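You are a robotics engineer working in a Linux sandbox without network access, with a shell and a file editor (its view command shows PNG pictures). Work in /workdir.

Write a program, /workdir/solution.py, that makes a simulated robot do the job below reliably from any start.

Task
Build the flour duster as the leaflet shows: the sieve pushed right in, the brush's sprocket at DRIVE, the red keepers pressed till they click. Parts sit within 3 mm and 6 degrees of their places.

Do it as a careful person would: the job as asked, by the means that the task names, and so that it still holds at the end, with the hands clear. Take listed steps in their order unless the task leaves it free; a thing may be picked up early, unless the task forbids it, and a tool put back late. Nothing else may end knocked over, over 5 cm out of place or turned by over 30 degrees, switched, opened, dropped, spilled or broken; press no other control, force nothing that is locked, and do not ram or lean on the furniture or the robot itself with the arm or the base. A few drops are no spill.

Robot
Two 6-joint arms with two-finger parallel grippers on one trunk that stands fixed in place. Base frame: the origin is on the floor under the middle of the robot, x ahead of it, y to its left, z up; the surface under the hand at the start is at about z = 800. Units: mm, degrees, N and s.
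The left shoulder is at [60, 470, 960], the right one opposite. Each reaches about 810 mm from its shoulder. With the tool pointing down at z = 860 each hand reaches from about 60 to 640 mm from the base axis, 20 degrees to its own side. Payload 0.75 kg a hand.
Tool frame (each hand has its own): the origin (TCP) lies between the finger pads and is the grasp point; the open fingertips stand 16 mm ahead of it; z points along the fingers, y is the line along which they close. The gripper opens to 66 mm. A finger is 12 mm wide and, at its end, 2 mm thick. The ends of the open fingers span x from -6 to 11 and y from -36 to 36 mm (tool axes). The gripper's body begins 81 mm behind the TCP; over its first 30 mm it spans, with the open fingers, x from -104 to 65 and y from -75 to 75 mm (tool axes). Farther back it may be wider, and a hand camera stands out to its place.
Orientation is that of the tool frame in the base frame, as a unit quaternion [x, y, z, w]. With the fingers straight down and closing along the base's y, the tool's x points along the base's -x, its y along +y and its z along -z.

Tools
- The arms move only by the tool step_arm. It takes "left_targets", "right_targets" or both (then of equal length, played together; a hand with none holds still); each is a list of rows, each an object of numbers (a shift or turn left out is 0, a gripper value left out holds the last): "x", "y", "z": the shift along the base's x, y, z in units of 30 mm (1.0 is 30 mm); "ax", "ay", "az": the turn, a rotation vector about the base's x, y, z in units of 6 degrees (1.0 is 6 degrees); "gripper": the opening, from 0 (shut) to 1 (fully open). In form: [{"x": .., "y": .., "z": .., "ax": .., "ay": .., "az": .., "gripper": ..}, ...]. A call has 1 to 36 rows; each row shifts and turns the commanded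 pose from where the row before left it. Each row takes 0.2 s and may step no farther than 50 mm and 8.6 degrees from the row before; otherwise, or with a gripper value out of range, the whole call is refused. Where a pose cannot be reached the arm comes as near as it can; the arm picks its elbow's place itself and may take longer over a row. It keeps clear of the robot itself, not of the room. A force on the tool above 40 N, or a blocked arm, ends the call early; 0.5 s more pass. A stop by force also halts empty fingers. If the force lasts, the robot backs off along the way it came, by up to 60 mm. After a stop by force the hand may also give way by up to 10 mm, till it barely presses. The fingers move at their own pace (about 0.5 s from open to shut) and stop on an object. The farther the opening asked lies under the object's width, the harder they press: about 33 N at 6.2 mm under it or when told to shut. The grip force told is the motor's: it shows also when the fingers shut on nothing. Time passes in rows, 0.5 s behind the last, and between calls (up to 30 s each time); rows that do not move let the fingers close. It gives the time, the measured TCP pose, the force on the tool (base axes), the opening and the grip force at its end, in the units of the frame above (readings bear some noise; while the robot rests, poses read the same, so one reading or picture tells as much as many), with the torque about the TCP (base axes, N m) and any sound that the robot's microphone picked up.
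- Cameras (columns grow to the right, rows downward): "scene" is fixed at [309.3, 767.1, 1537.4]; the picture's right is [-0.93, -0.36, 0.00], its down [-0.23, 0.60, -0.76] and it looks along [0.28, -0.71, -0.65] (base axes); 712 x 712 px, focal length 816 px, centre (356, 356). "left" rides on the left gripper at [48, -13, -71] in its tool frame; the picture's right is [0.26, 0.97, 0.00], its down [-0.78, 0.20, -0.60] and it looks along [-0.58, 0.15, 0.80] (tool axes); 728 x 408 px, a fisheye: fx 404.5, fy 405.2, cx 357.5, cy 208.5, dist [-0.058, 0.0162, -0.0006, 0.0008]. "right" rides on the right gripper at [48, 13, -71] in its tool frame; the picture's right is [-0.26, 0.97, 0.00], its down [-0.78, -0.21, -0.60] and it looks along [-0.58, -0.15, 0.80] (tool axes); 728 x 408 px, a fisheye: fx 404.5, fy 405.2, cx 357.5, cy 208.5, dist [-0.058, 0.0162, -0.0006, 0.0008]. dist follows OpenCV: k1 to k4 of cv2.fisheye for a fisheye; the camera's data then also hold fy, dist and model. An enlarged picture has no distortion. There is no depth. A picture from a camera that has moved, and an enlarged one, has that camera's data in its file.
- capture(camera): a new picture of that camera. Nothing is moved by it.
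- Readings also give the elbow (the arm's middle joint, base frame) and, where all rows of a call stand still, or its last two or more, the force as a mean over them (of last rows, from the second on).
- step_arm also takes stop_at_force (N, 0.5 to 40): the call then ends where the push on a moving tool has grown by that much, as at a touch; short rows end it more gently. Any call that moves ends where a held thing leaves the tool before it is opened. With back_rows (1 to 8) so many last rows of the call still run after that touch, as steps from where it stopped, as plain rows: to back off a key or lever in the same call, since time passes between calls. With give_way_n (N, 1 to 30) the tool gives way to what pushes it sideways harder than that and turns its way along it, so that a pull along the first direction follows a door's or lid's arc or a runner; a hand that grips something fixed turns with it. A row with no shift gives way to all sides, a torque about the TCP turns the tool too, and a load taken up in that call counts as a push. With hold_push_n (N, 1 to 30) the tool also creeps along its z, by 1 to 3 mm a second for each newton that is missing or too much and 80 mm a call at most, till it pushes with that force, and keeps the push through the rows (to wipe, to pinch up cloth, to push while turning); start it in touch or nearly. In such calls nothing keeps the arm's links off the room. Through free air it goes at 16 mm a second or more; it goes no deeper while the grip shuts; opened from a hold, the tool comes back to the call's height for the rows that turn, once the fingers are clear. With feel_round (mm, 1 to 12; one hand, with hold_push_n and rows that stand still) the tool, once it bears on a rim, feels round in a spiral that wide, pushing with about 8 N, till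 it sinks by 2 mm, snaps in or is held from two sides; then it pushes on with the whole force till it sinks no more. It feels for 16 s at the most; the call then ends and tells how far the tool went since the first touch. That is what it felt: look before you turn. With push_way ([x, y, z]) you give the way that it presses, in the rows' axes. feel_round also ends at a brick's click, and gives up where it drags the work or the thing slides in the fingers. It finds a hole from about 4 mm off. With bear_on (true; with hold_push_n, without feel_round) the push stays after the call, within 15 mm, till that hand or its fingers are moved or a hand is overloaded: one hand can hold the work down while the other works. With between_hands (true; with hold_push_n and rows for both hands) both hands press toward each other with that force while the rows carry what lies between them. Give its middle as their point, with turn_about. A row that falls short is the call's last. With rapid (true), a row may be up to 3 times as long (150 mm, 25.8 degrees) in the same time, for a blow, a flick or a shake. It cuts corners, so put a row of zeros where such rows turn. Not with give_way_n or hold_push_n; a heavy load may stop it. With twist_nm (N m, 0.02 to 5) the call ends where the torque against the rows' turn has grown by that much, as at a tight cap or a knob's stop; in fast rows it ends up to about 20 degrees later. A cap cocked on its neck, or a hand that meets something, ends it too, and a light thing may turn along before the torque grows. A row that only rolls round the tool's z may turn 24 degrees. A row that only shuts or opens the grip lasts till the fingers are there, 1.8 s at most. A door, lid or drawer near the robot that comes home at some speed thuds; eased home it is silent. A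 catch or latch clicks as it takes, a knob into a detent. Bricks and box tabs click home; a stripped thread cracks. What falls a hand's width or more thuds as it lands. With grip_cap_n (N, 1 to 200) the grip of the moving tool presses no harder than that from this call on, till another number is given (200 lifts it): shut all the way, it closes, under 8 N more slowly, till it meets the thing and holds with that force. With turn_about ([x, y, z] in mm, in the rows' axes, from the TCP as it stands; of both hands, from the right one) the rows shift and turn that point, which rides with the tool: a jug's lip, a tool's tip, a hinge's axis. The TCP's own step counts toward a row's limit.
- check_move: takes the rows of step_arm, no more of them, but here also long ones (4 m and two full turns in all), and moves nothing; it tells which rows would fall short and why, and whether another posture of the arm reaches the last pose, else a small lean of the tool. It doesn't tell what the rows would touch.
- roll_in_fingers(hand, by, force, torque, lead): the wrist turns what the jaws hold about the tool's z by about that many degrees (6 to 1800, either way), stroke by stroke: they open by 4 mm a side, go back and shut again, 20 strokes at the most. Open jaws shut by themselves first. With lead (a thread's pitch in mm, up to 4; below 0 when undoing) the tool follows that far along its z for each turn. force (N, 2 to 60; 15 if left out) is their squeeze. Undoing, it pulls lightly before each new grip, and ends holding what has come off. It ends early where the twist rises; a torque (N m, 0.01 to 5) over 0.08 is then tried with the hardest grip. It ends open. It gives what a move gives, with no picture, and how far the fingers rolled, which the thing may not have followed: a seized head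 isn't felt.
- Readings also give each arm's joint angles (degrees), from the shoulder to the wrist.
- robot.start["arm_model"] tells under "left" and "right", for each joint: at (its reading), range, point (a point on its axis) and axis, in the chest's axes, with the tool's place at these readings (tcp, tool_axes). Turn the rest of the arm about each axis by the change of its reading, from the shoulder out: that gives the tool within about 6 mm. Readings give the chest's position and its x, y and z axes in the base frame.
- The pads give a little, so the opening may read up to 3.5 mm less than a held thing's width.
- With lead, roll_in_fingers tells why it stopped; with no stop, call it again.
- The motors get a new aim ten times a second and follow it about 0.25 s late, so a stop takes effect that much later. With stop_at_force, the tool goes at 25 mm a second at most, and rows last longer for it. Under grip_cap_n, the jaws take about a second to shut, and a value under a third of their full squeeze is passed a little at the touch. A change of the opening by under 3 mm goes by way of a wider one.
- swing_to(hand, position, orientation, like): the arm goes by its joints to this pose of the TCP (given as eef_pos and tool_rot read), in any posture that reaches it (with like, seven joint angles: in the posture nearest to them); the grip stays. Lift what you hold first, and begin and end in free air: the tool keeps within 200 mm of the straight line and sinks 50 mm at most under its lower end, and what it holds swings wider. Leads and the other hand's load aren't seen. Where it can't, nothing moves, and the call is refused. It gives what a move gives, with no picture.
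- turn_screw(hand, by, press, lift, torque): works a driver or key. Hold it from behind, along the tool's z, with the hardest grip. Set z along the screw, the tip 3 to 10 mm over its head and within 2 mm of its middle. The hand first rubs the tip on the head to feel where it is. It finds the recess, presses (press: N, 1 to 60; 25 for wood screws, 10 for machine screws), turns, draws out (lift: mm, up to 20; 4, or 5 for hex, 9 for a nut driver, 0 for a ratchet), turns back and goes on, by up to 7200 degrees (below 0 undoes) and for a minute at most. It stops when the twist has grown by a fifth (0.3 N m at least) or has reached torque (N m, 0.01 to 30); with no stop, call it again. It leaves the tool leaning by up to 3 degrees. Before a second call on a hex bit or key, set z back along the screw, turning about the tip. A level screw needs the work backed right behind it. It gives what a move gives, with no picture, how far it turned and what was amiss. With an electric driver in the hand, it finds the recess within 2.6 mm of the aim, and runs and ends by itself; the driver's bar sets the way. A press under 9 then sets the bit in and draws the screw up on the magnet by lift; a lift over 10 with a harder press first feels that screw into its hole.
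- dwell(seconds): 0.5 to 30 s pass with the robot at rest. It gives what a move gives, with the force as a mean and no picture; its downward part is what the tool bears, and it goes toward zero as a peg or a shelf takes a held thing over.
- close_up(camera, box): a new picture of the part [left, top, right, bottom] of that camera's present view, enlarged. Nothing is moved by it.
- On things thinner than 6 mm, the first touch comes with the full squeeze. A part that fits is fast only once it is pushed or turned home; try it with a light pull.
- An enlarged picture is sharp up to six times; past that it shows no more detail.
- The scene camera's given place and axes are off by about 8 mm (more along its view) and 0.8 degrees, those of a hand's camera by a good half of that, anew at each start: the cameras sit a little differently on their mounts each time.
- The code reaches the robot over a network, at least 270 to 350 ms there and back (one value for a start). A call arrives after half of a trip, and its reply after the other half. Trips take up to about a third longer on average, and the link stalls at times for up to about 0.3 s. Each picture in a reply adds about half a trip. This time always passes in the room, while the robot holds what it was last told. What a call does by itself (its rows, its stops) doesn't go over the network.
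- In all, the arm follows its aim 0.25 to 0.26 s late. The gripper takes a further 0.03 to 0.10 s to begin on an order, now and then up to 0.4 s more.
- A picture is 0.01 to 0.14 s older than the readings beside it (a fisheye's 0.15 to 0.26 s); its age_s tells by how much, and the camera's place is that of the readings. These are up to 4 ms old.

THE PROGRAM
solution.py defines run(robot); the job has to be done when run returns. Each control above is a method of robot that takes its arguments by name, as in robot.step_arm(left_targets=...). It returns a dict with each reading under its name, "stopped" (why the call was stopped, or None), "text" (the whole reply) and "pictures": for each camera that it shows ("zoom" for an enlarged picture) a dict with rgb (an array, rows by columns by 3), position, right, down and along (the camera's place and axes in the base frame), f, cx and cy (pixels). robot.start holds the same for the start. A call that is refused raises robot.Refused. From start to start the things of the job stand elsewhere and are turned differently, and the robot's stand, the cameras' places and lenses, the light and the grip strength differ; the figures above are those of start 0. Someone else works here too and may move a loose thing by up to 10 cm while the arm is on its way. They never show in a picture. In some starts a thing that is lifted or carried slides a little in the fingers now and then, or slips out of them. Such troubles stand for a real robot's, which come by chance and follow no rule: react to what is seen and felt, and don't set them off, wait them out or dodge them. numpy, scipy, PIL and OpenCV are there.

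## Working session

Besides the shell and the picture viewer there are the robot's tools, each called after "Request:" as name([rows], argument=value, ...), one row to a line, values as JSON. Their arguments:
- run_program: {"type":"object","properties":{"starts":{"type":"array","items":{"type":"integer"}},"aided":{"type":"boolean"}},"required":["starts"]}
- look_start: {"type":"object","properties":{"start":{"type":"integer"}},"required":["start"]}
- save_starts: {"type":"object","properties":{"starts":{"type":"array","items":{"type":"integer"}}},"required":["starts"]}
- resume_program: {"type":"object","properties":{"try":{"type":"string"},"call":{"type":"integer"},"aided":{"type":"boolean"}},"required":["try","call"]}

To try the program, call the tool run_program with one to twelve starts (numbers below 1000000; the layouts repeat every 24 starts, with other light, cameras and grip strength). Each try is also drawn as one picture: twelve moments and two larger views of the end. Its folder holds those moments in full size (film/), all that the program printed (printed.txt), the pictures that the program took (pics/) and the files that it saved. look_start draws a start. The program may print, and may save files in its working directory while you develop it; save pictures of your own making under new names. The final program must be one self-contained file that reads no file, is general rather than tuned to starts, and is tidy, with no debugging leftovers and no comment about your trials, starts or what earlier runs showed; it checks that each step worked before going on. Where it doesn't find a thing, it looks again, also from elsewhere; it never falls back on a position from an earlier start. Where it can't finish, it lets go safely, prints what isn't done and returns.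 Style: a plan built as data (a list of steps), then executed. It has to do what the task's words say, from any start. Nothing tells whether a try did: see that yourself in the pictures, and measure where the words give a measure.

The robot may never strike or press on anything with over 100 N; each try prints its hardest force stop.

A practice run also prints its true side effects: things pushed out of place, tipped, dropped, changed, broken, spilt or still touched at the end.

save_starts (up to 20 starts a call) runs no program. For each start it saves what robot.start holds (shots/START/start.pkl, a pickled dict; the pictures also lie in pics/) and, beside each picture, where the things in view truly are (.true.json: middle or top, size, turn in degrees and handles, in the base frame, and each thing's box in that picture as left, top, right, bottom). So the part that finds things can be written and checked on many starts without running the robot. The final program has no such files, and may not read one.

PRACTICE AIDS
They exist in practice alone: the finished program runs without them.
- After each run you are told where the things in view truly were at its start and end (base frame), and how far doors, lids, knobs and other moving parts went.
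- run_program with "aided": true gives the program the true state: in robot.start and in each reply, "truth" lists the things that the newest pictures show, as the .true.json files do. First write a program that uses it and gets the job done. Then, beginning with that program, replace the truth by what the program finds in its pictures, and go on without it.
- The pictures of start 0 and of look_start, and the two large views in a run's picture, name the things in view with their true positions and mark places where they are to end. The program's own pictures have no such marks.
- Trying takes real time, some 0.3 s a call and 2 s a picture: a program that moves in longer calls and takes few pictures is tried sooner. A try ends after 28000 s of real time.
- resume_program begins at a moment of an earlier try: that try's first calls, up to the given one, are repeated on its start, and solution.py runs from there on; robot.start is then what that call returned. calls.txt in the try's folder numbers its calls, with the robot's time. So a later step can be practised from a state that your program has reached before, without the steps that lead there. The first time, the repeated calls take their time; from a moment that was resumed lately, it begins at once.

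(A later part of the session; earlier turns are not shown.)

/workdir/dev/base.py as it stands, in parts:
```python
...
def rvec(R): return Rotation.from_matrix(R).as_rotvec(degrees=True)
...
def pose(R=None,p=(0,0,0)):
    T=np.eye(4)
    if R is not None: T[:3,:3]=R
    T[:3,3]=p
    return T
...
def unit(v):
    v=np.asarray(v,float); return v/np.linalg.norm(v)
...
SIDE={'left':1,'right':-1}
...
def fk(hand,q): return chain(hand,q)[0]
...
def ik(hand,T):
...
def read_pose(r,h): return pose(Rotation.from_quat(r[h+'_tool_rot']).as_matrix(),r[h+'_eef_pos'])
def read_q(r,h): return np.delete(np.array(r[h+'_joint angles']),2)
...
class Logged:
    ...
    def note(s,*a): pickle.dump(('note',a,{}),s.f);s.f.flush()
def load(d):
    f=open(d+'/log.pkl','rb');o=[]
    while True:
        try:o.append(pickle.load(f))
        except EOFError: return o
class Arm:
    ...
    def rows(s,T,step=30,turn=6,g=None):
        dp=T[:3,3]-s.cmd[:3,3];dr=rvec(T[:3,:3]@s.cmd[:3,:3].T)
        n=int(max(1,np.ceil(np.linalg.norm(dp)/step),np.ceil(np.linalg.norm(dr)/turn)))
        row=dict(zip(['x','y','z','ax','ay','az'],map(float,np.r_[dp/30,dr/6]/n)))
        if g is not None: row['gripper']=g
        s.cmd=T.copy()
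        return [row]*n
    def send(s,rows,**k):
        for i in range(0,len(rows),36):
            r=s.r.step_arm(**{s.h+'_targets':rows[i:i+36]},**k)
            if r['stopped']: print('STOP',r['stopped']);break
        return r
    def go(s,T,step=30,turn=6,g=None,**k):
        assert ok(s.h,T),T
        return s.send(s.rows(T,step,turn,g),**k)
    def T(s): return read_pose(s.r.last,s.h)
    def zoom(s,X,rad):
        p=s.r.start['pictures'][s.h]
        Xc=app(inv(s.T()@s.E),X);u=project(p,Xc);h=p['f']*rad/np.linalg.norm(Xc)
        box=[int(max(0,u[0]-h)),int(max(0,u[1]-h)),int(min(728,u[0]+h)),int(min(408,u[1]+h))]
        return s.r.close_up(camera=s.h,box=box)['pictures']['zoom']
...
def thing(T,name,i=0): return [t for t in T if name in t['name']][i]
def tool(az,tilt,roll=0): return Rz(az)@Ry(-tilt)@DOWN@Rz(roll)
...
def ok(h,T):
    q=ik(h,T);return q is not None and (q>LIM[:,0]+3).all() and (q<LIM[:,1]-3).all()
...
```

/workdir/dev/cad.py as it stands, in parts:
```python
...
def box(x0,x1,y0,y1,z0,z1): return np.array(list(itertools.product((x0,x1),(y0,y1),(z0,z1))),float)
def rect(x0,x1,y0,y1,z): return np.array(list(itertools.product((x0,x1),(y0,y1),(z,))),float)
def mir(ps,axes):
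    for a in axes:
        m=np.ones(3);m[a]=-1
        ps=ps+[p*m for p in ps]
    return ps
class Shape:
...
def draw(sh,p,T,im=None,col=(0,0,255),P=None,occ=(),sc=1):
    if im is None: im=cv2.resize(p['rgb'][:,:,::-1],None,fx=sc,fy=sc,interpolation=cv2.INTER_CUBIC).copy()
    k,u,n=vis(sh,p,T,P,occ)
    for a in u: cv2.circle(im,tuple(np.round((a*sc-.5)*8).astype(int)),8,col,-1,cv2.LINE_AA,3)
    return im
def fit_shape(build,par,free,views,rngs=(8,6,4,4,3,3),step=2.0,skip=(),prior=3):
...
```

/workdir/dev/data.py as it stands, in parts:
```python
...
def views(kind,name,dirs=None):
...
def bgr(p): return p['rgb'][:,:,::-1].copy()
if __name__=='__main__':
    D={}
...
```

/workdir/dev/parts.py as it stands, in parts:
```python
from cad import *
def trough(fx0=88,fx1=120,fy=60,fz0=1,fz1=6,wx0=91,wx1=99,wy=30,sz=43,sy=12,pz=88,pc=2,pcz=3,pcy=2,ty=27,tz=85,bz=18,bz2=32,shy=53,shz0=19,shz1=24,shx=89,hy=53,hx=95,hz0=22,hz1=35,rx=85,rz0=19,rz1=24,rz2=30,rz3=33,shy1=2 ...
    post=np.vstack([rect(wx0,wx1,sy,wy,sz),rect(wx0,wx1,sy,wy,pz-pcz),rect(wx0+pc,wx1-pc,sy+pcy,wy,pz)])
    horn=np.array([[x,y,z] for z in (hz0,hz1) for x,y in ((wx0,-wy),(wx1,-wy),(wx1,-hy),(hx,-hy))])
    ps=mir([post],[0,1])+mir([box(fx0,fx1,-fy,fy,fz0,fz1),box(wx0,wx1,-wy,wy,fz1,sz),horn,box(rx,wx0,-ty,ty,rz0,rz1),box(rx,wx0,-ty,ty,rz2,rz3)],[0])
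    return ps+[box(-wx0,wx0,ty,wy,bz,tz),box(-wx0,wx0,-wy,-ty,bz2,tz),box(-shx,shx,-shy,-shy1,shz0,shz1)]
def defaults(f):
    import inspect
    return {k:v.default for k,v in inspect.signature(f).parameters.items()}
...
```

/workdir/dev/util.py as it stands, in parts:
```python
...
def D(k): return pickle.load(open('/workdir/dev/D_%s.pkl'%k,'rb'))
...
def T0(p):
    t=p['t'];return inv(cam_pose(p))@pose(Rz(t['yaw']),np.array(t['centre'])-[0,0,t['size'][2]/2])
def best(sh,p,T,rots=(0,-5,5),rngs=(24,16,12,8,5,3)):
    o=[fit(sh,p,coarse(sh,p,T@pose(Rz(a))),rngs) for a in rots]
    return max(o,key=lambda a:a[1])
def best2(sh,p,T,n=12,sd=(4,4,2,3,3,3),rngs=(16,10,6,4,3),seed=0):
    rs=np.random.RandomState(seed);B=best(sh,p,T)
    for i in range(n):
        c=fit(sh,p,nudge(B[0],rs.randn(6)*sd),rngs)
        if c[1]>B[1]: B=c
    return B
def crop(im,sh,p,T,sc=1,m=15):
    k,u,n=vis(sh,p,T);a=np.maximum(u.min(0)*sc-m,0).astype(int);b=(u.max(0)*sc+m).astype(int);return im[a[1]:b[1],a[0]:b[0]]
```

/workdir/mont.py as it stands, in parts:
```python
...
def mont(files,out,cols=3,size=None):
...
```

View /workdir/v/a.png

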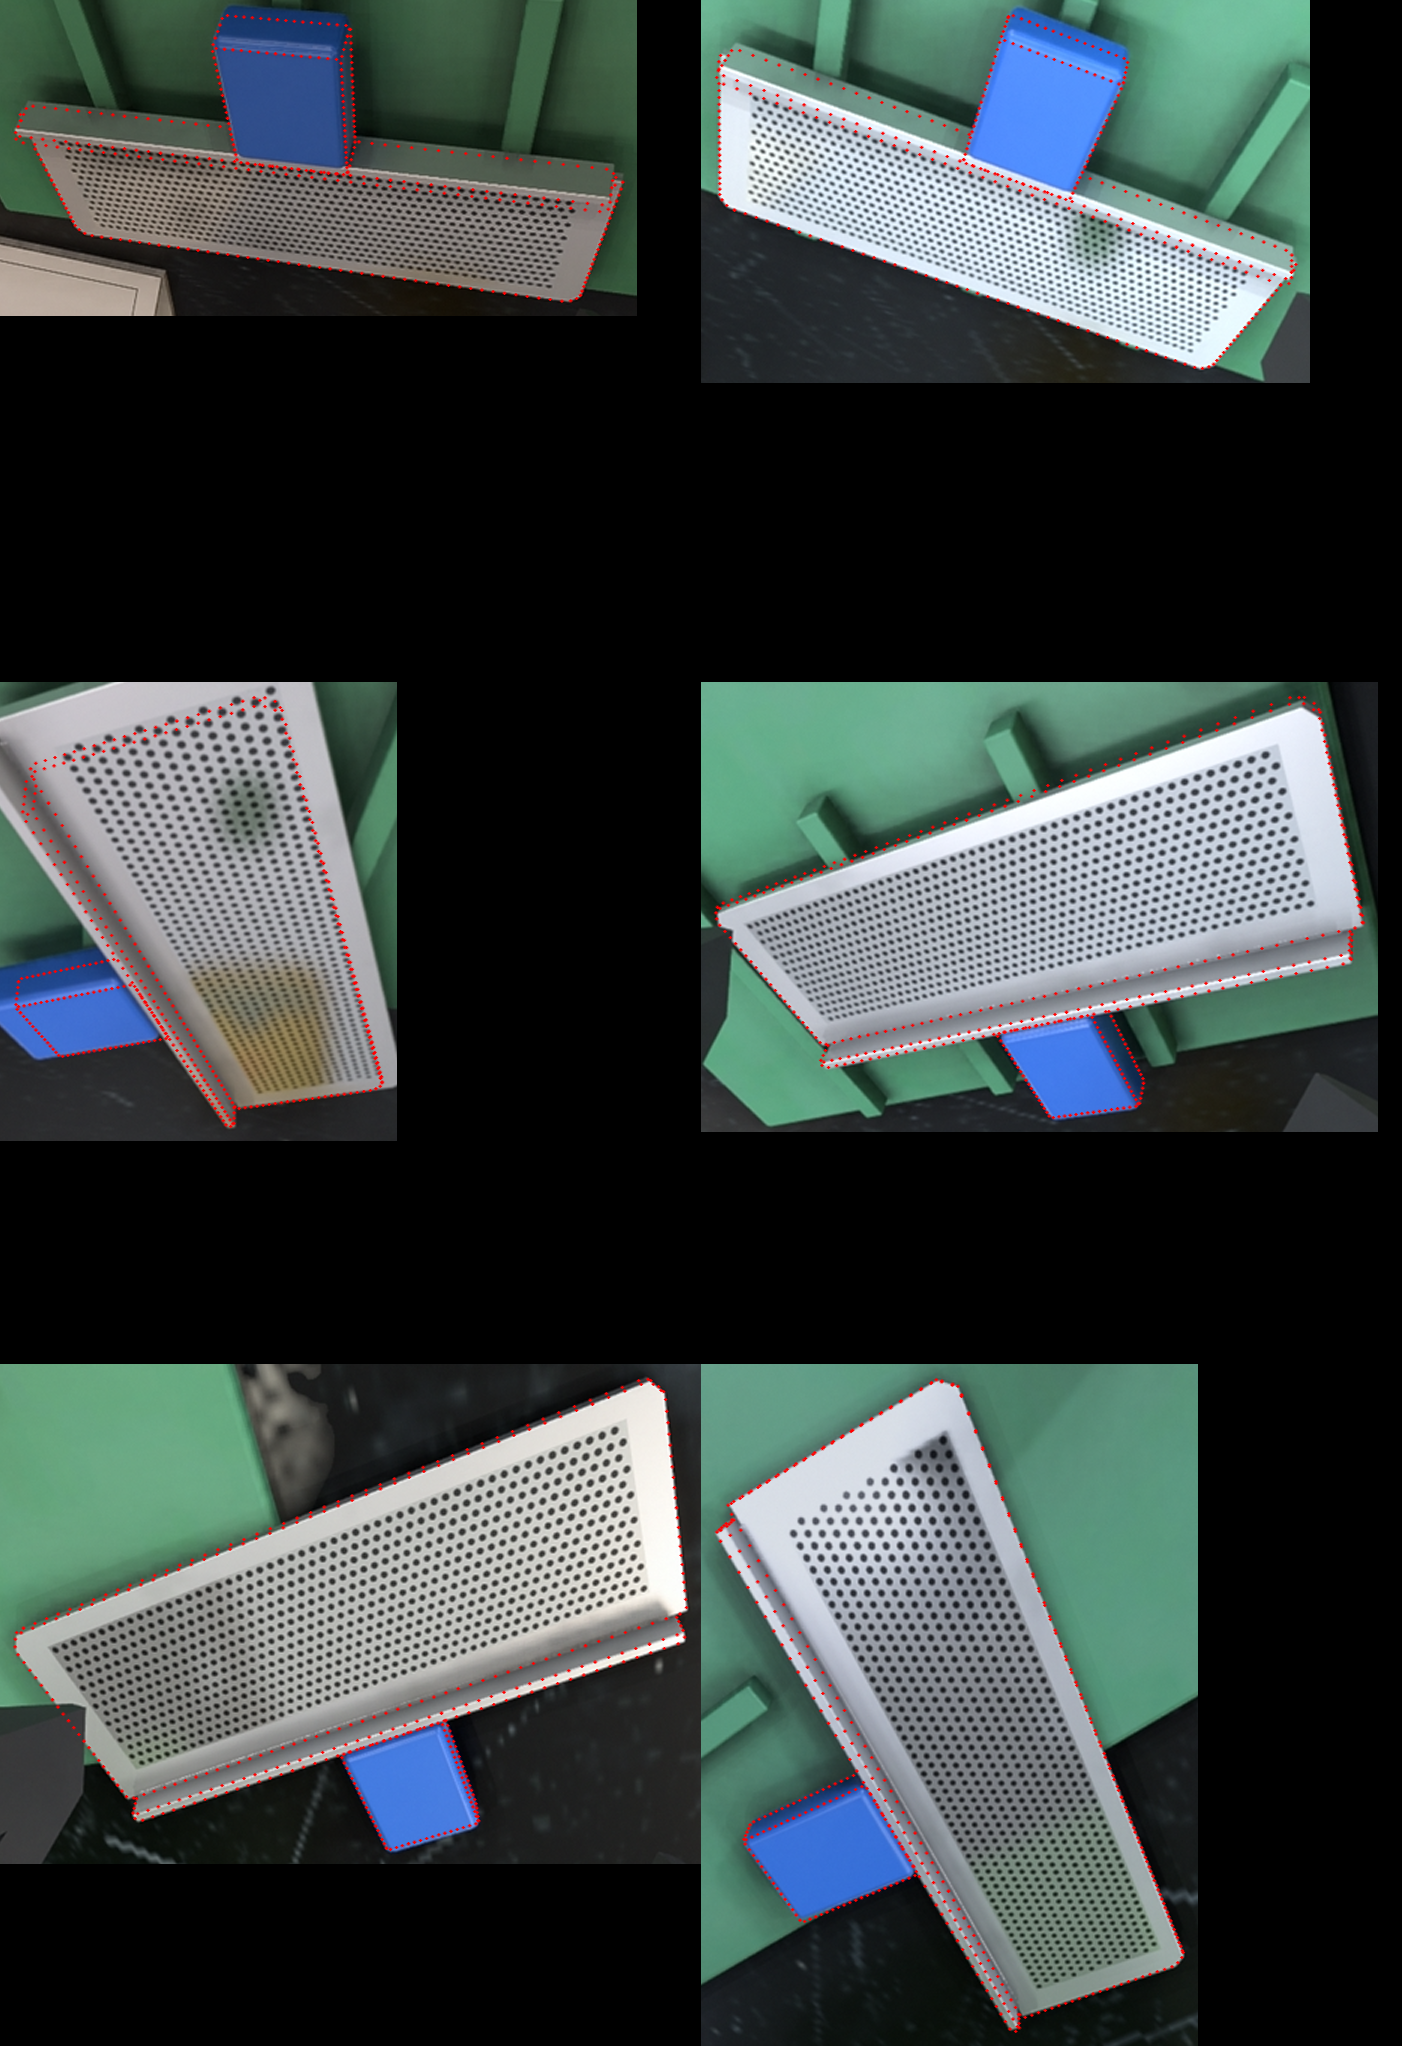

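```bash
cd /workdir/dev; cat > t6.py <<'E'
from util import *
V=D('hzoom_dusterlid');W=D('hzoom_roller')
mont([bgr(p)[60:560] for p in V[:3]+W[:3]+W[4:7]],'../v/a.png',3,640)
E
python3 t6.py
```

```text
(no output)
```

View /workdir/v/a.png

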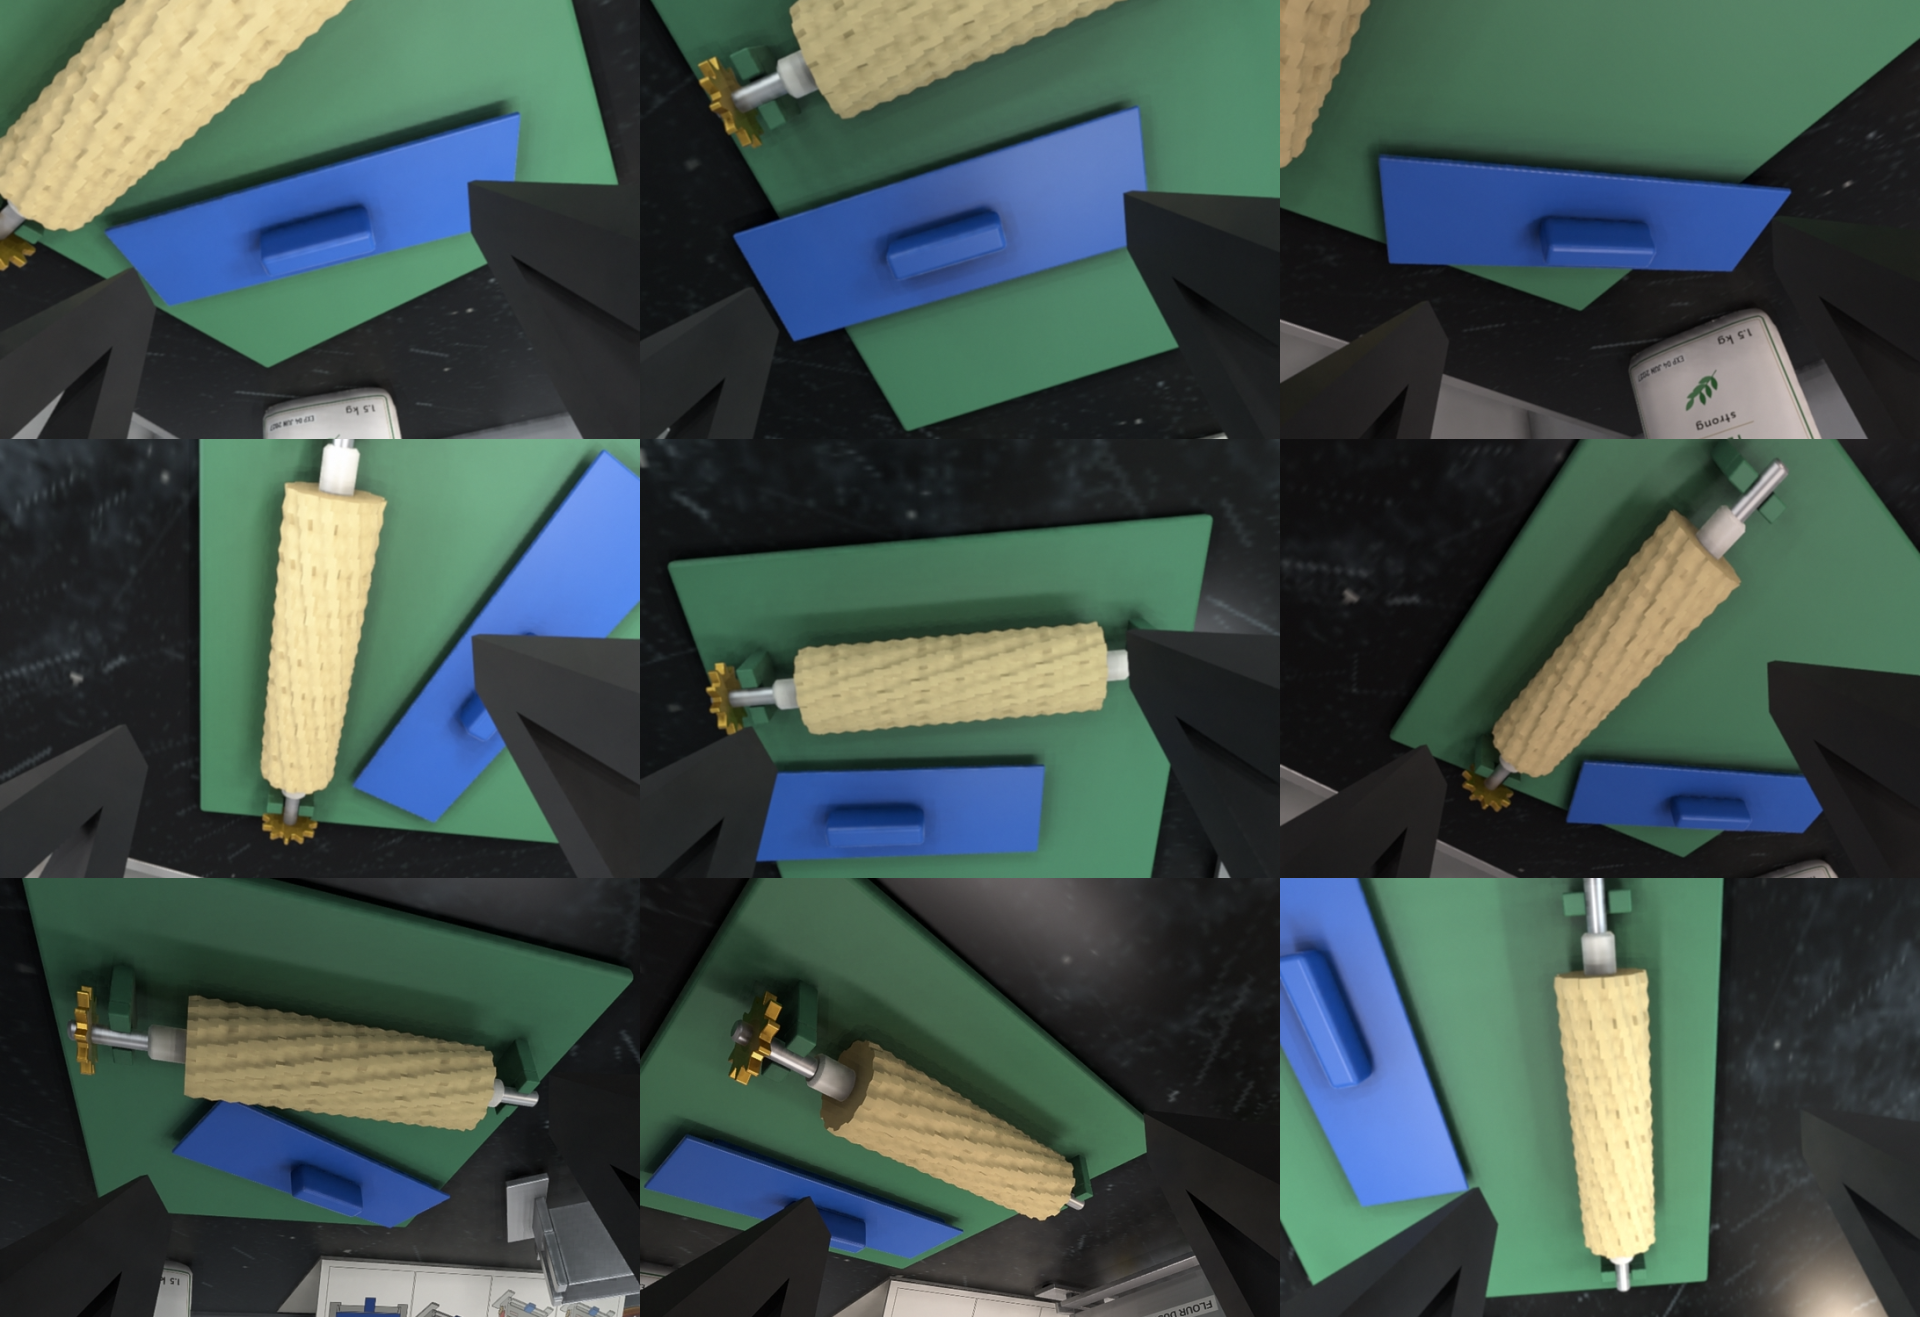

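```bash
cd /workdir; cat > solution.py <<'E'
import sys; sys.path.insert(0,'/workdir/dev')
from base import *
def run(robot):
    robot=Logged(robot);rs=np.random.RandomState(int(robot.start['left_eef_pos'][0]*10))
    A={h:Arm(robot,h) for h in SIDE};L,R=A['left'],A['right']
    def via(a,T):
        q0,q1=ik(a.h,a.cmd),ik(a.h,T);n=int(np.abs(q1-q0).max()/4)+1;rows=[]
        for t in np.arange(1,n+1)/n:
            X=fk(a.h,q0+(q1-q0)*t)
            if t<1 and X[2,3]<925 and np.linalg.norm(X[:2,3]-T[:2,3])>40 and ok(a.h,pose(X[:3,:3],[*X[:2,3],925])): X[2,3]=925
            rows+=a.rows(X,45,8)
        a.send(rows+[{'x':0}]*2);robot.note('cmd',a.h,a.cmd)
    def park(h): via(A[h],pose(tool(0,0),[170,200*SIDE[h],1050]))
    for h in SIDE: park(h)
    t=thing(robot.capture(camera='scene')['truth'],'trough');X=np.array(t['centre'])
    def shot(h,tag): robot.note('hzoom',h,tag,t);A[h].zoom(X,150)
    def view(h,dist,w=75,tl=(-10,35),roll=50):
        a=A[h];d=X[:2]-[60,470*SIDE[h]];az0=np.degrees(np.arctan2(d[1],d[0]))
        for i in range(500):
            Tt=pose(tool(az0+rs.uniform(-w,w),rs.uniform(*tl),rs.uniform(-roll,roll)));C=Tt@a.E;Tt[:3,3]=X-dist*unit(C[:3,2]-.25*C[:3,1])-C[:3,3]
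            if ok(h,Tt) and Tt[2,3]>925 and Tt[0,3]<700 and abs(Tt[1,3])<500 and abs(ik(h,Tt)[4])>20 and ik(h,Tt)[2]>30:
                via(a,Tt);return True
    for h in SIDE:
        a=A[h]
        for i in range(16):
            if view(h,rs.uniform(230,340)): shot(h,'rand')
        view(h,280,20,(10,20),10);q0=ik(h,a.cmd);shot(h,'home')
        for k in range(4):
            s=rs.choice([-1,1],6) if k%2==0 else -s
            via(a,fk(h,q0+s*[3,2,2,4,4,5]));via(a,fk(h,q0));shot(h,'hyst')
        off=np.zeros(6);s=rs.choice([-1,1],6)
        for k,d in enumerate([1]*10+[-1]*20+[1]*20):
            off+=d*s*[.15,.15,.15,.3,.3,.3];a.go(fk(h,q0+off));robot.note('cmd',h,a.cmd,'stair')
            if k%7==6: shot(h,'stair')
        for k in range(3):
            robot.dwell(seconds=2);robot.note('cmd',h,a.cmd,'dwell')
        for k in range(4):
            s=rs.choice([-1,1],6);via(a,fk(h,q0+s*[3,2,2,4,4,5]));rows=[]
            for j in range(8): rows+=a.rows(fk(h,q0+(-1)**j*(1-j/8)*np.array([1.2,1.2,1.2,2,2,2])*[1,1,-1,1,1,1]))+[{'x':0}]*(k%2)
            a.send(rows+a.rows(fk(h,q0)));robot.note('cmd',h,a.cmd,'dither')
        park(h)
E
```

```text
(no output)
```

Request:
run_program(starts=[10,2,5], aided=true)

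```text
start 10: the program ran to its end; ended at 398 s after 236 calls; force stops 0; side effects: none; picture: runs/013_start10/film.png
truly, at the start (base frame, mm): flour duster trough middle [403.0, 59.0, 844.0], turned 33.0 degrees; sieve drawer middle [441.0, 306.0, 812.0], turned -17.0 degrees; shaft bearing middle [567.0, 21.0, 809.0], turned 175.0 degrees; shaft bearing middle [582.0, 86.0, 809.0], turned 177.0 degrees; brush roller middle [515.0, -231.0, 833.0], turned -82.0 degrees; duster lid middle [650.0, -242.0, 824.0], turned 140.0 degrees; bearing keeper middle [593.0, 343.0, 821.0], turned 96.0 degrees; bearing keeper middle [607.0, 168.0, 813.0], turned 119.0 degrees; green fittings board middle [588.0, -217.0, 818.0], turned -82.0 degrees; green parts board middle [622.0, 361.0, 808.0], turned -84.0 degrees
truly, at the end (base frame, mm): flour duster trough middle [403.0, 59.0, 844.0], turned 33.0 degrees; sieve drawer middle [441.0, 306.0, 812.0], turned -17.0 degrees; shaft bearing middle [567.0, 21.0, 809.0], turned 175.0 degrees; shaft bearing middle [582.0, 86.0, 809.0], turned 177.0 degrees; brush roller middle [515.0, -231.0, 833.0], turned -82.0 degrees; duster lid middle [650.0, -242.0, 824.0], turned 140.0 degrees; bearing keeper middle [593.0, 343.0, 821.0], turned 96.0 degrees; bearing keeper middle [607.0, 168.0, 813.0], turned 119.0 degrees
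truly, parts that move: dial turns from 0 (shut) to 355 (open) degrees: 0 at the start, 0 to 0 on the way, 0 at the end

start 2: the program ran to its end; ended at 393 s after 234 calls; force stops 0; side effects: none; picture: runs/013_start2/film.png
truly, at the start (base frame, mm): flour duster trough middle [531.0, 21.0, 844.0], turned -136.0 degrees; sieve drawer middle [692.0, 308.0, 824.0], turned -78.0 degrees; shaft bearing middle [588.0, 223.0, 817.0], turned 3.0 degrees; shaft bearing middle [379.0, 255.0, 809.0], turned -24.0 degrees; brush roller middle [551.0, -304.0, 833.0], turned -95.0 degrees; duster lid middle [680.0, -311.0, 824.0], turned -95.0 degrees; bearing keeper middle [534.0, 456.0, 819.0], turned 12.0 degrees; bearing keeper middle [584.0, 298.0, 821.0], turned -122.0 degrees; green fittings board middle [626.0, -306.0, 818.0], turned -95.0 degrees
truly, at the end (base frame, mm): flour duster trough middle [531.0, 21.0, 844.0], turned -136.0 degrees; sieve drawer middle [692.0, 308.0, 824.0], turned -78.0 degrees; shaft bearing middle [588.0, 223.0, 817.0], turned 3.0 degrees; shaft bearing middle [379.0, 255.0, 809.0], turned -24.0 degrees; brush roller middle [551.0, -304.0, 833.0], turned -95.0 degrees; duster lid middle [680.0, -311.0, 824.0], turned -95.0 degrees; bearing keeper middle [534.0, 456.0, 819.0], turned 12.0 degrees; bearing keeper middle [584.0, 298.0, 821.0], turned -122.0 degrees

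start 5: the program ran to its end; ended at 392 s after 234 calls; force stops 0; side effects: none; picture: runs/013_start5/film.png
truly, at the start (base frame, mm): flour duster trough middle [523.0, -130.0, 844.0], turned 9.0 degrees; sieve drawer middle [721.0, 310.0, 824.0], turned 91.0 degrees; shaft bearing middle [630.0, 380.0, 817.0], turned -23.0 degrees; shaft bearing middle [626.0, 52.0, 809.0], turned 102.0 degrees; brush roller middle [551.0, -383.0, 833.0], turned -89.0 degrees; duster lid middle [708.0, -438.0, 824.0], turned -116.0 degrees; bearing keeper middle [551.0, 257.0, 821.0], turned -148.0 degrees; bearing keeper middle [651.0, 123.0, 808.0], turned 29.0 degrees; tool box lid middle [570.0, 835.0, 975.0], turned to -0.0 degrees (shut 0.0, open 100.0); steel tool box middle [575.0, 844.0, 885.0], turned -90.0 degrees
truly, at the end (base frame, mm): flour duster trough middle [523.0, -130.0, 844.0], turned 9.0 degrees; sieve drawer middle [721.0, 310.0, 824.0], turned 91.0 degrees; shaft bearing middle [630.0, 380.0, 817.0], turned -23.0 degrees; shaft bearing middle [626.0, 52.0, 809.0], turned 102.0 degrees; brush roller middle [551.0, -383.0, 833.0], turned -89.0 degrees; duster lid middle [708.0, -438.0, 824.0], turned -116.0 degrees; bearing keeper middle [551.0, 257.0, 821.0], turned -148.0 degrees; bearing keeper middle [651.0, 123.0, 808.0], turned 29.0 degrees
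truly, parts that move: tool box lid turns from 0 (shut) to 100 (open) degrees: -0 at the start, -0 to -0 on the way, -0 at the end
```

```bash
cd /workdir/dev; cat > t7.py <<'E'
from util import *
def plot(series,W=900,H=220,lab=''):
    im=np.full((H,W,3),255,np.uint8);allv=np.concatenate(series);lo,hi=allv.min(),allv.max();cols=[(0,0,0),(0,0,255),(255,0,0),(0,150,0)]
    for s,c in zip(series,cols):
        P=np.stack([np.linspace(10,W-10,len(s)),H-10-(s-lo)/(hi-lo+1e-9)*(H-20)],1).astype(np.int32)
        cv2.polylines(im,[P],False,c,1,cv2.LINE_AA)
    cv2.putText(im,'%s %.2f..%.2f'%(lab,lo,hi),(5,15),0,.5,(0,0,0));return im
if __name__=='__main__':
  ims=[]
  for d in ('10','2'):
    L=load('../runs/013_start'+d);rec=[]
    for n,k,r in L:
        if 'left_eef_pos' in r: last=r
        if n=='note' and k[0]=='cmd': rec.append((k[1],k[3] if len(k)>3 else '',ik(k[1],k[2]),ik(k[1],read_pose(last,k[1])),np.array(last[k[1]+'_contact_force'])))
    for h in ['left']:
        S=[r for r in rec if r[0]==h and r[1] in('stair','dwell')];c=np.array([r[2] for r in S]);m=np.array([r[3] for r in S])
        ims.append([plot([c[:,j]-c[0,j],m[:,j]-c[0,j]],500,170,'j%d'%j) for j in range(6)]);print(c[0])
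        for r in rec:
            if r[0]==h and r[1]=='dither': print(r[3]-r[2])
        print('random');print(np.array([r[3]-r[2] for r in rec if r[0]==h and r[1]==''])[-9:])
  mont([a for b in zip(*ims) for a in b],'../v/a.png',2)
E
python3 t7.py
```

```text
[49.77  7.73 90.1   1.56 70.3  -8.73]
[-0.55  0.43 -0.24  1.06  0.87 -1.  ]
[-0.51  0.45 -0.2   1.09  0.65 -0.61]
[-0.49  0.34 -0.17  1.14  0.75 -1.12]
[-0.45  0.47 -0.29  1.05  0.61 -0.7 ]
random
[[-0.5  -0.23  0.33  0.97  0.6  -0.93]
 [-0.36  1.22 -0.77  1.22  0.51 -0.5 ]
 [-0.4   1.17 -1.16  1.42  1.02 -0.73]
 [-0.52 -0.28  0.14  1.12  1.06 -0.97]
 [-0.63  1.17  0.12  0.88  0.92 -1.07]
 [-0.38 -0.3   0.31  0.83  0.8  -0.49]
 [-0.58 -0.39 -0.72  1.01  0.71 -0.66]
 [-0.39  0.89  0.25  1.15  0.49 -0.61]
 [ 0.25  0.47 -0.9  -0.47  0.36  0.27]]
[48.22 33.54 50.65 -3.06 83.19 17.88]
[-0.13  0.65 -0.45  0.61  0.58 -0.46]
[-0.13  0.97 -0.21  0.36  0.3  -0.22]
[-0.16  0.91  0.56  0.25 -0.19 -0.43]
[-0.15  0.87  0.56  0.59 -0.51 -0.57]
random
[[-0.23  1.96 -0.48  0.28  0.54 -0.25]
 [-0.3   0.13  1.1   0.74 -0.53 -0.58]
 [-0.25 -0.31  0.9   0.53 -0.51 -0.51]
 [-0.    1.57 -0.13  0.52  0.33 -0.15]
 [-0.07 -0.07  0.53  0.12 -0.23 -0.52]
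 [-0.14  2.26 -0.6   0.37  0.37 -0.37]
 [-0.16  0.05  0.45  0.43 -0.36 -0.05]
 [-0.28 -0.27  1.15  0.45 -0.15 -0.28]
 [-0.19  0.72 -0.43 -0.49  0.01 -0.5 ]]
```

View /workdir/v/a.png

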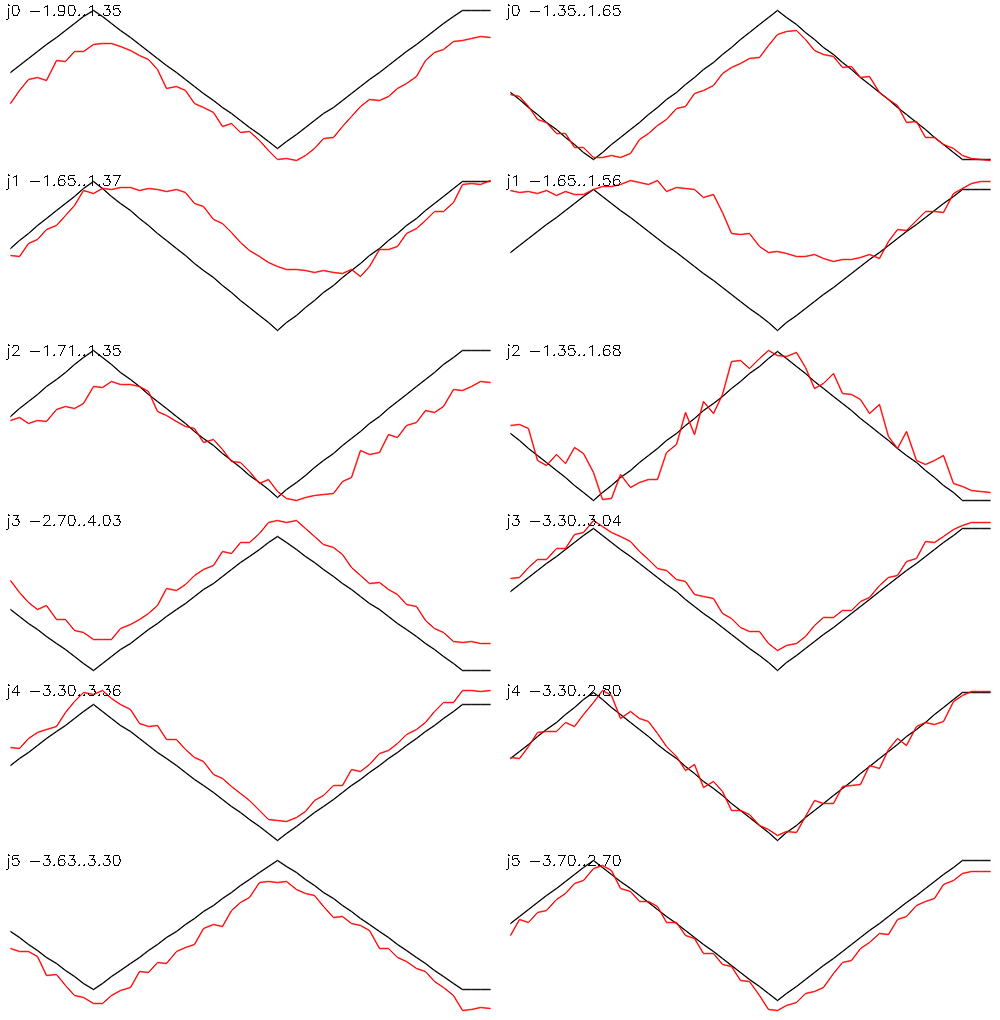

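```bash
cd /workdir/dev; cat > t8.py <<'E'
from t7 import *
ims=[]
for d,h in (('10','left'),('2','left'),('5','right')):
    L=load('../runs/013_start'+d);rec=[]
    for n,k,r in L:
        if 'left_eef_pos' in r: last=r
        if n=='note' and k[0]=='cmd' and k[1]==h: rec.append((k[1],k[3] if len(k)>3 else '',ik(k[1],k[2]),read_q(last,h),read_pose(last,h)))
    S=[r for r in rec if r[1] in('stair','dwell')];c=np.array([r[2] for r in S]);m=np.array([r[3] for r in S])
    ims.append([plot([c[:,j]-c[0,j],m[:,j]-c[0,j]],400,150,'j%d'%j) for j in range(6)]);print(c[0])
    e=np.array([np.r_[r[4][:3,3]-fk(h,r[3])[:3,3],rvec(r[4][:3,:3]@fk(h,r[3])[:3,:3].T)] for r in S]);print(e.mean(0),e.std(0));print(e[-4:])
    for r in rec:
        if r[1]=='dither': print(r[3]-r[2])
print(last['left_eef_pos'],last['left_tool_rot'],last['left_joint angles'])
mont([a for b in zip(*ims) for a in b],'../v/a.png',3)
E
python3 t8.py
```

```text
[49.77  7.73 90.1   1.56 70.3  -8.73]
[ 0.07 -0.03 -0.02 -0.04 -0.02  0.04] [0.22 0.23 0.25 0.06 0.06 0.07]
[[ 0.    0.4  -0.27  0.07  0.06 -0.02]
 [-0.   -0.2  -0.27 -0.04  0.04  0.08]
 [-0.24  0.05 -0.03 -0.02 -0.08  0.09]
 [ 0.03 -0.29  0.03 -0.03 -0.05  0.08]]
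[-0.52  0.42 -0.25  1.04  0.9  -0.97]
[-0.52  0.42 -0.25  1.14  0.7  -0.67]
[-0.52  0.32 -0.15  1.14  0.8  -1.07]
[-0.42  0.42 -0.25  1.04  0.6  -0.77]
[48.22 33.54 50.65 -3.06 83.19 17.88]
[ 0.08 -0.05 -0.   -0.03 -0.03  0.04] [0.2  0.22 0.34 0.05 0.06 0.06]
[[-0.05 -0.41 -0.61 -0.01 -0.05  0.07]
 [ 0.05  0.18 -0.24  0.06  0.02  0.01]
 [ 0.2   0.23  0.53 -0.01 -0.05  0.01]
 [ 0.3   0.23  0.43 -0.01 -0.05  0.01]]
[-0.17  0.61 -0.4   0.56  0.61 -0.48]
[-0.07  0.81  0.    0.36  0.11 -0.28]
[-0.17  1.01  0.5   0.36 -0.09 -0.58]
[-0.17  0.81  0.6   0.66 -0.49 -0.68]
[ 30.35  10.86  88.33   8.22  64.5  -28.43]
[ 0.06  0.08  0.02  0.04 -0.03 -0.04] [0.2  0.25 0.28 0.05 0.07 0.06]
[[ 0.19 -0.09  0.4   0.06 -0.12  0.02]
 [ 0.18 -0.12  0.39  0.09 -0.14 -0.02]
 [ 0.03 -0.32 -0.23  0.04 -0.06 -0.02]
 [ 0.23 -0.02 -0.23  0.03 -0.04 -0.07]]
[-0.4   1.09 -0.78  0.98  1.6  -0.57]
[-0.4   0.69 -0.68  0.98  1.6  -0.77]
[-0.6   0.89 -0.58  1.08  1.1  -0.77]
[-0.5   0.79 -0.68  0.98  1.2  -0.57]
[169.5, 202.1, 1052.9] [0.0, 1.0, 0.012, 0.005] [68.5, -12.5, 0.0, 105.0, -1.1, 88.5, 68.4]
```

View /workdir/v/a.png

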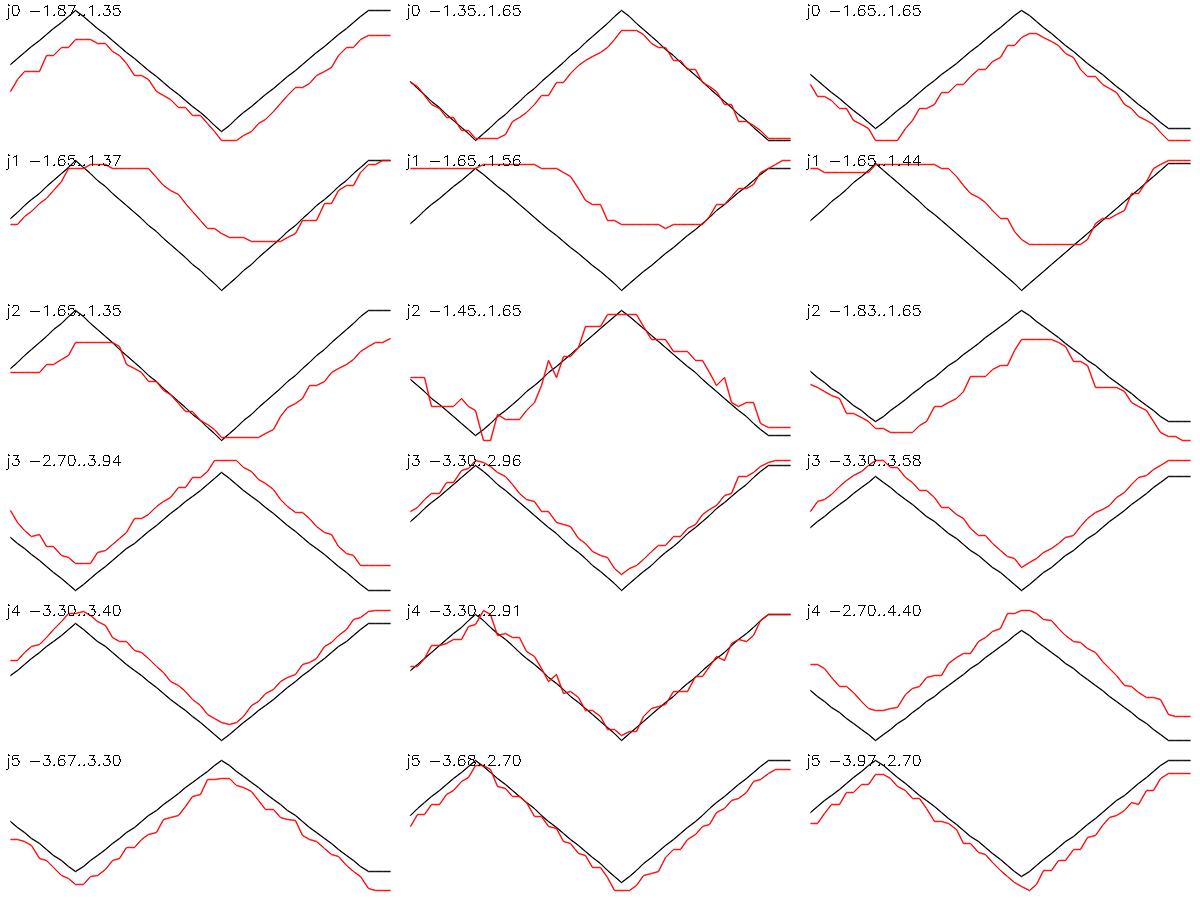

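```bash
cd /workdir/dev; python3 - <<'E'
import re
s=open('parts.py').read()
a=s.index('def trough');b=s.index('def defaults')
s=s[:a]+'''def trough(fx0=88,fx1=120,fy=60,fz0=2,fz1=8,wx0=90,wx1=98,wy=31,sz=40,sy=12,pz=88,pc=2,pcz=3,pcy=2,ty=28,tz=86,bz=21,bz2=35,shy=53,shz0=21.5,shz1=25.4,shx=88.7,hy=52,hx=94,hx1=98,hz0=22.5,hz1=34.5,rx=85,rz0=21,rz1=25.4,rz2=31,rz3=35,shy1=28):
    post=np.vstack([rect(wx0,wx1,sy,wy,sz),rect(wx0,wx1,sy,wy,pz-pcz),rect(wx0+pc,wx1-pc,sy+pcy,wy,pz)])
    horn=np.array([[x,y,z] for z in (hz0,hz1) for x,y in ((wx0,-wy),(hx1,-wy),(hx1,-hy),(hx,-hy))])
    ps=mir([post],[0,1])+mir([box(fx0,fx1,-fy,fy,fz0,fz1),box(wx0,wx1,-wy,wy,fz1,sz),horn,box(rx,wx0,-ty,ty,rz0,rz1),box(rx,wx0,-ty,ty,rz2,rz3)],[0])
    return ps+[box(-wx0,wx0,ty,wy,bz,tz),box(-wx0,wx0,-wy,-ty,bz2,tz),box(-shx,shx,-shy,-shy1,shz0,shz1)]
'''+s[b:]
open('parts.py','w').write(s)
E
cat > t9.py <<'E'
from util import *
sh=Shape(trough());print(len(sh.P))
V=views('hzoom','trough',sorted(glob.glob('/workdir/runs/013_*')))
out=[]
for p in V:
    T,q=best(sh,p,T0(p),rots=(0,-4,4))
    if q<.5: T,q=max((T,q),best2(sh,p,T,5),key=lambda a:a[1])
    p.pop('img');p['T']=T;p['q']=q;print(round(q,2),end=' ',flush=True)
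pickle.dump(V,open('D_cal.pkl','wb'))
E
time python3 t9.py
```

```text
2382
0.78 0.84 0.76 0.87 0.64 0.72 0.79 0.84 0.83 0.85 0.82 0.8 0.68 0.77 0.79 0.88 0.7 0.74 0.7 0.71 0.73 0.7 0.69 0.68 0.81 0.82 0.71 0.71 0.77 0.81 0.86 0.77 0.82 0.69 0.68 0.72 0.79 0.85 0.84 0.65 0.74 0.72 0.82 0.84 0.83 0.84 0.85 0.83 0.84 0.85 0.85 0.84 0.84 0.83 0.84 0.84 0.73 0.77 0.7 0.77 0.82 0.78 0.67 0.64 0.74 0.72 0.7 0.71 0.73 0.77 0.68 0.82 0.69 0.73 0.68 0.71 0.67 0.67 0.69 0.68 0.73 0.73 0.71 0.68 0.79 0.82 0.75 0.69 0.83 0.81 0.79 0.82 0.75 0.82 0.79 0.82 0.77 0.81 0.82 0.82 0.7 0.71 0.71 0.71 0.7 0.71 0.71 0.7 0.7 0.7 0.71 0.71 0.83 0.75 0.77 0.72 0.88 0.79 0.72 0.71 0.88 0.72 0.72 0.82 0.76 0.82 0.74 0.77 0.78 0.8 0.73 0.79 0.67 0.62 0.61 0.73 0.84 0.84 0.74 0.6 0.7 0.66 0.78 0.66 0.68 0.78 0.8 0.67 0.73 0.77 0.79 0.7 0.76 0.78 0.86 0.67 0.78 0.77 0.78 0.79 0.77 0.81 0.83 0.79 0.72 0.73 0.8 0.82 
real	2m6.412s
user	4m3.340s
sys	0m5.455s
```

```bash
cd /workdir/dev; export OMP_NUM_THREADS=1 OPENBLAS_NUM_THREADS=1; cat > t10.py <<'E'
from util import *
V=D('cal')
sel=[p for i,p in enumerate(V) if i%28<16][::2]
vs=[[p,p['T']] for p in sel]
par=defaults(trough)
free=[k for k in par if k not in('fx1','pz','shy1','rz0','shz0')]
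par=fit_shape(trough,par,free,vs,(5,4,4,3,3,2.5,2.5));print(par)
sh=Shape(trough(**par))
mont([crop(draw(sh,*vs[i],sc=1.6),sh,*vs[i],1.6) for i in (0,5,17,35)],'../v/a.png',2)
E
time python3 t10.py
```

```text
inliers 0.8014234217580183 med 0.3458545072583465
{'fx0': 87.9, 'fx1': 120, 'fy': 59.93, 'fz0': 4.56, 'fz1': 9.69, 'wx0': 89.91, 'wx1': 97.91, 'wy': 30.97, 'sz': 41.79, 'sy': 11.95, 'pz': 88, 'pc': 0.89, 'pcz': 2.0, 'pcy': 1.2, 'ty': 28.03, 'tz': 87.68, 'bz': 22.45, 'bz2': 36.73, 'shy': 52.05, 'shz0': 21.5, 'shz1': 24.75, 'shx': 89.98, 'hy': 51.99, 'hx': 93.96, 'hx1': 98.12, 'hz0': 24.42, 'hz1': 35.8, 'rx': 85.31, 'rz0': 21, 'rz1': 26.05, 'rz2': 32.51, 'rz3': 35.69, 'shy1': 28}
real	0m29.014s
user	0m24.838s
sys	0m4.164s
```

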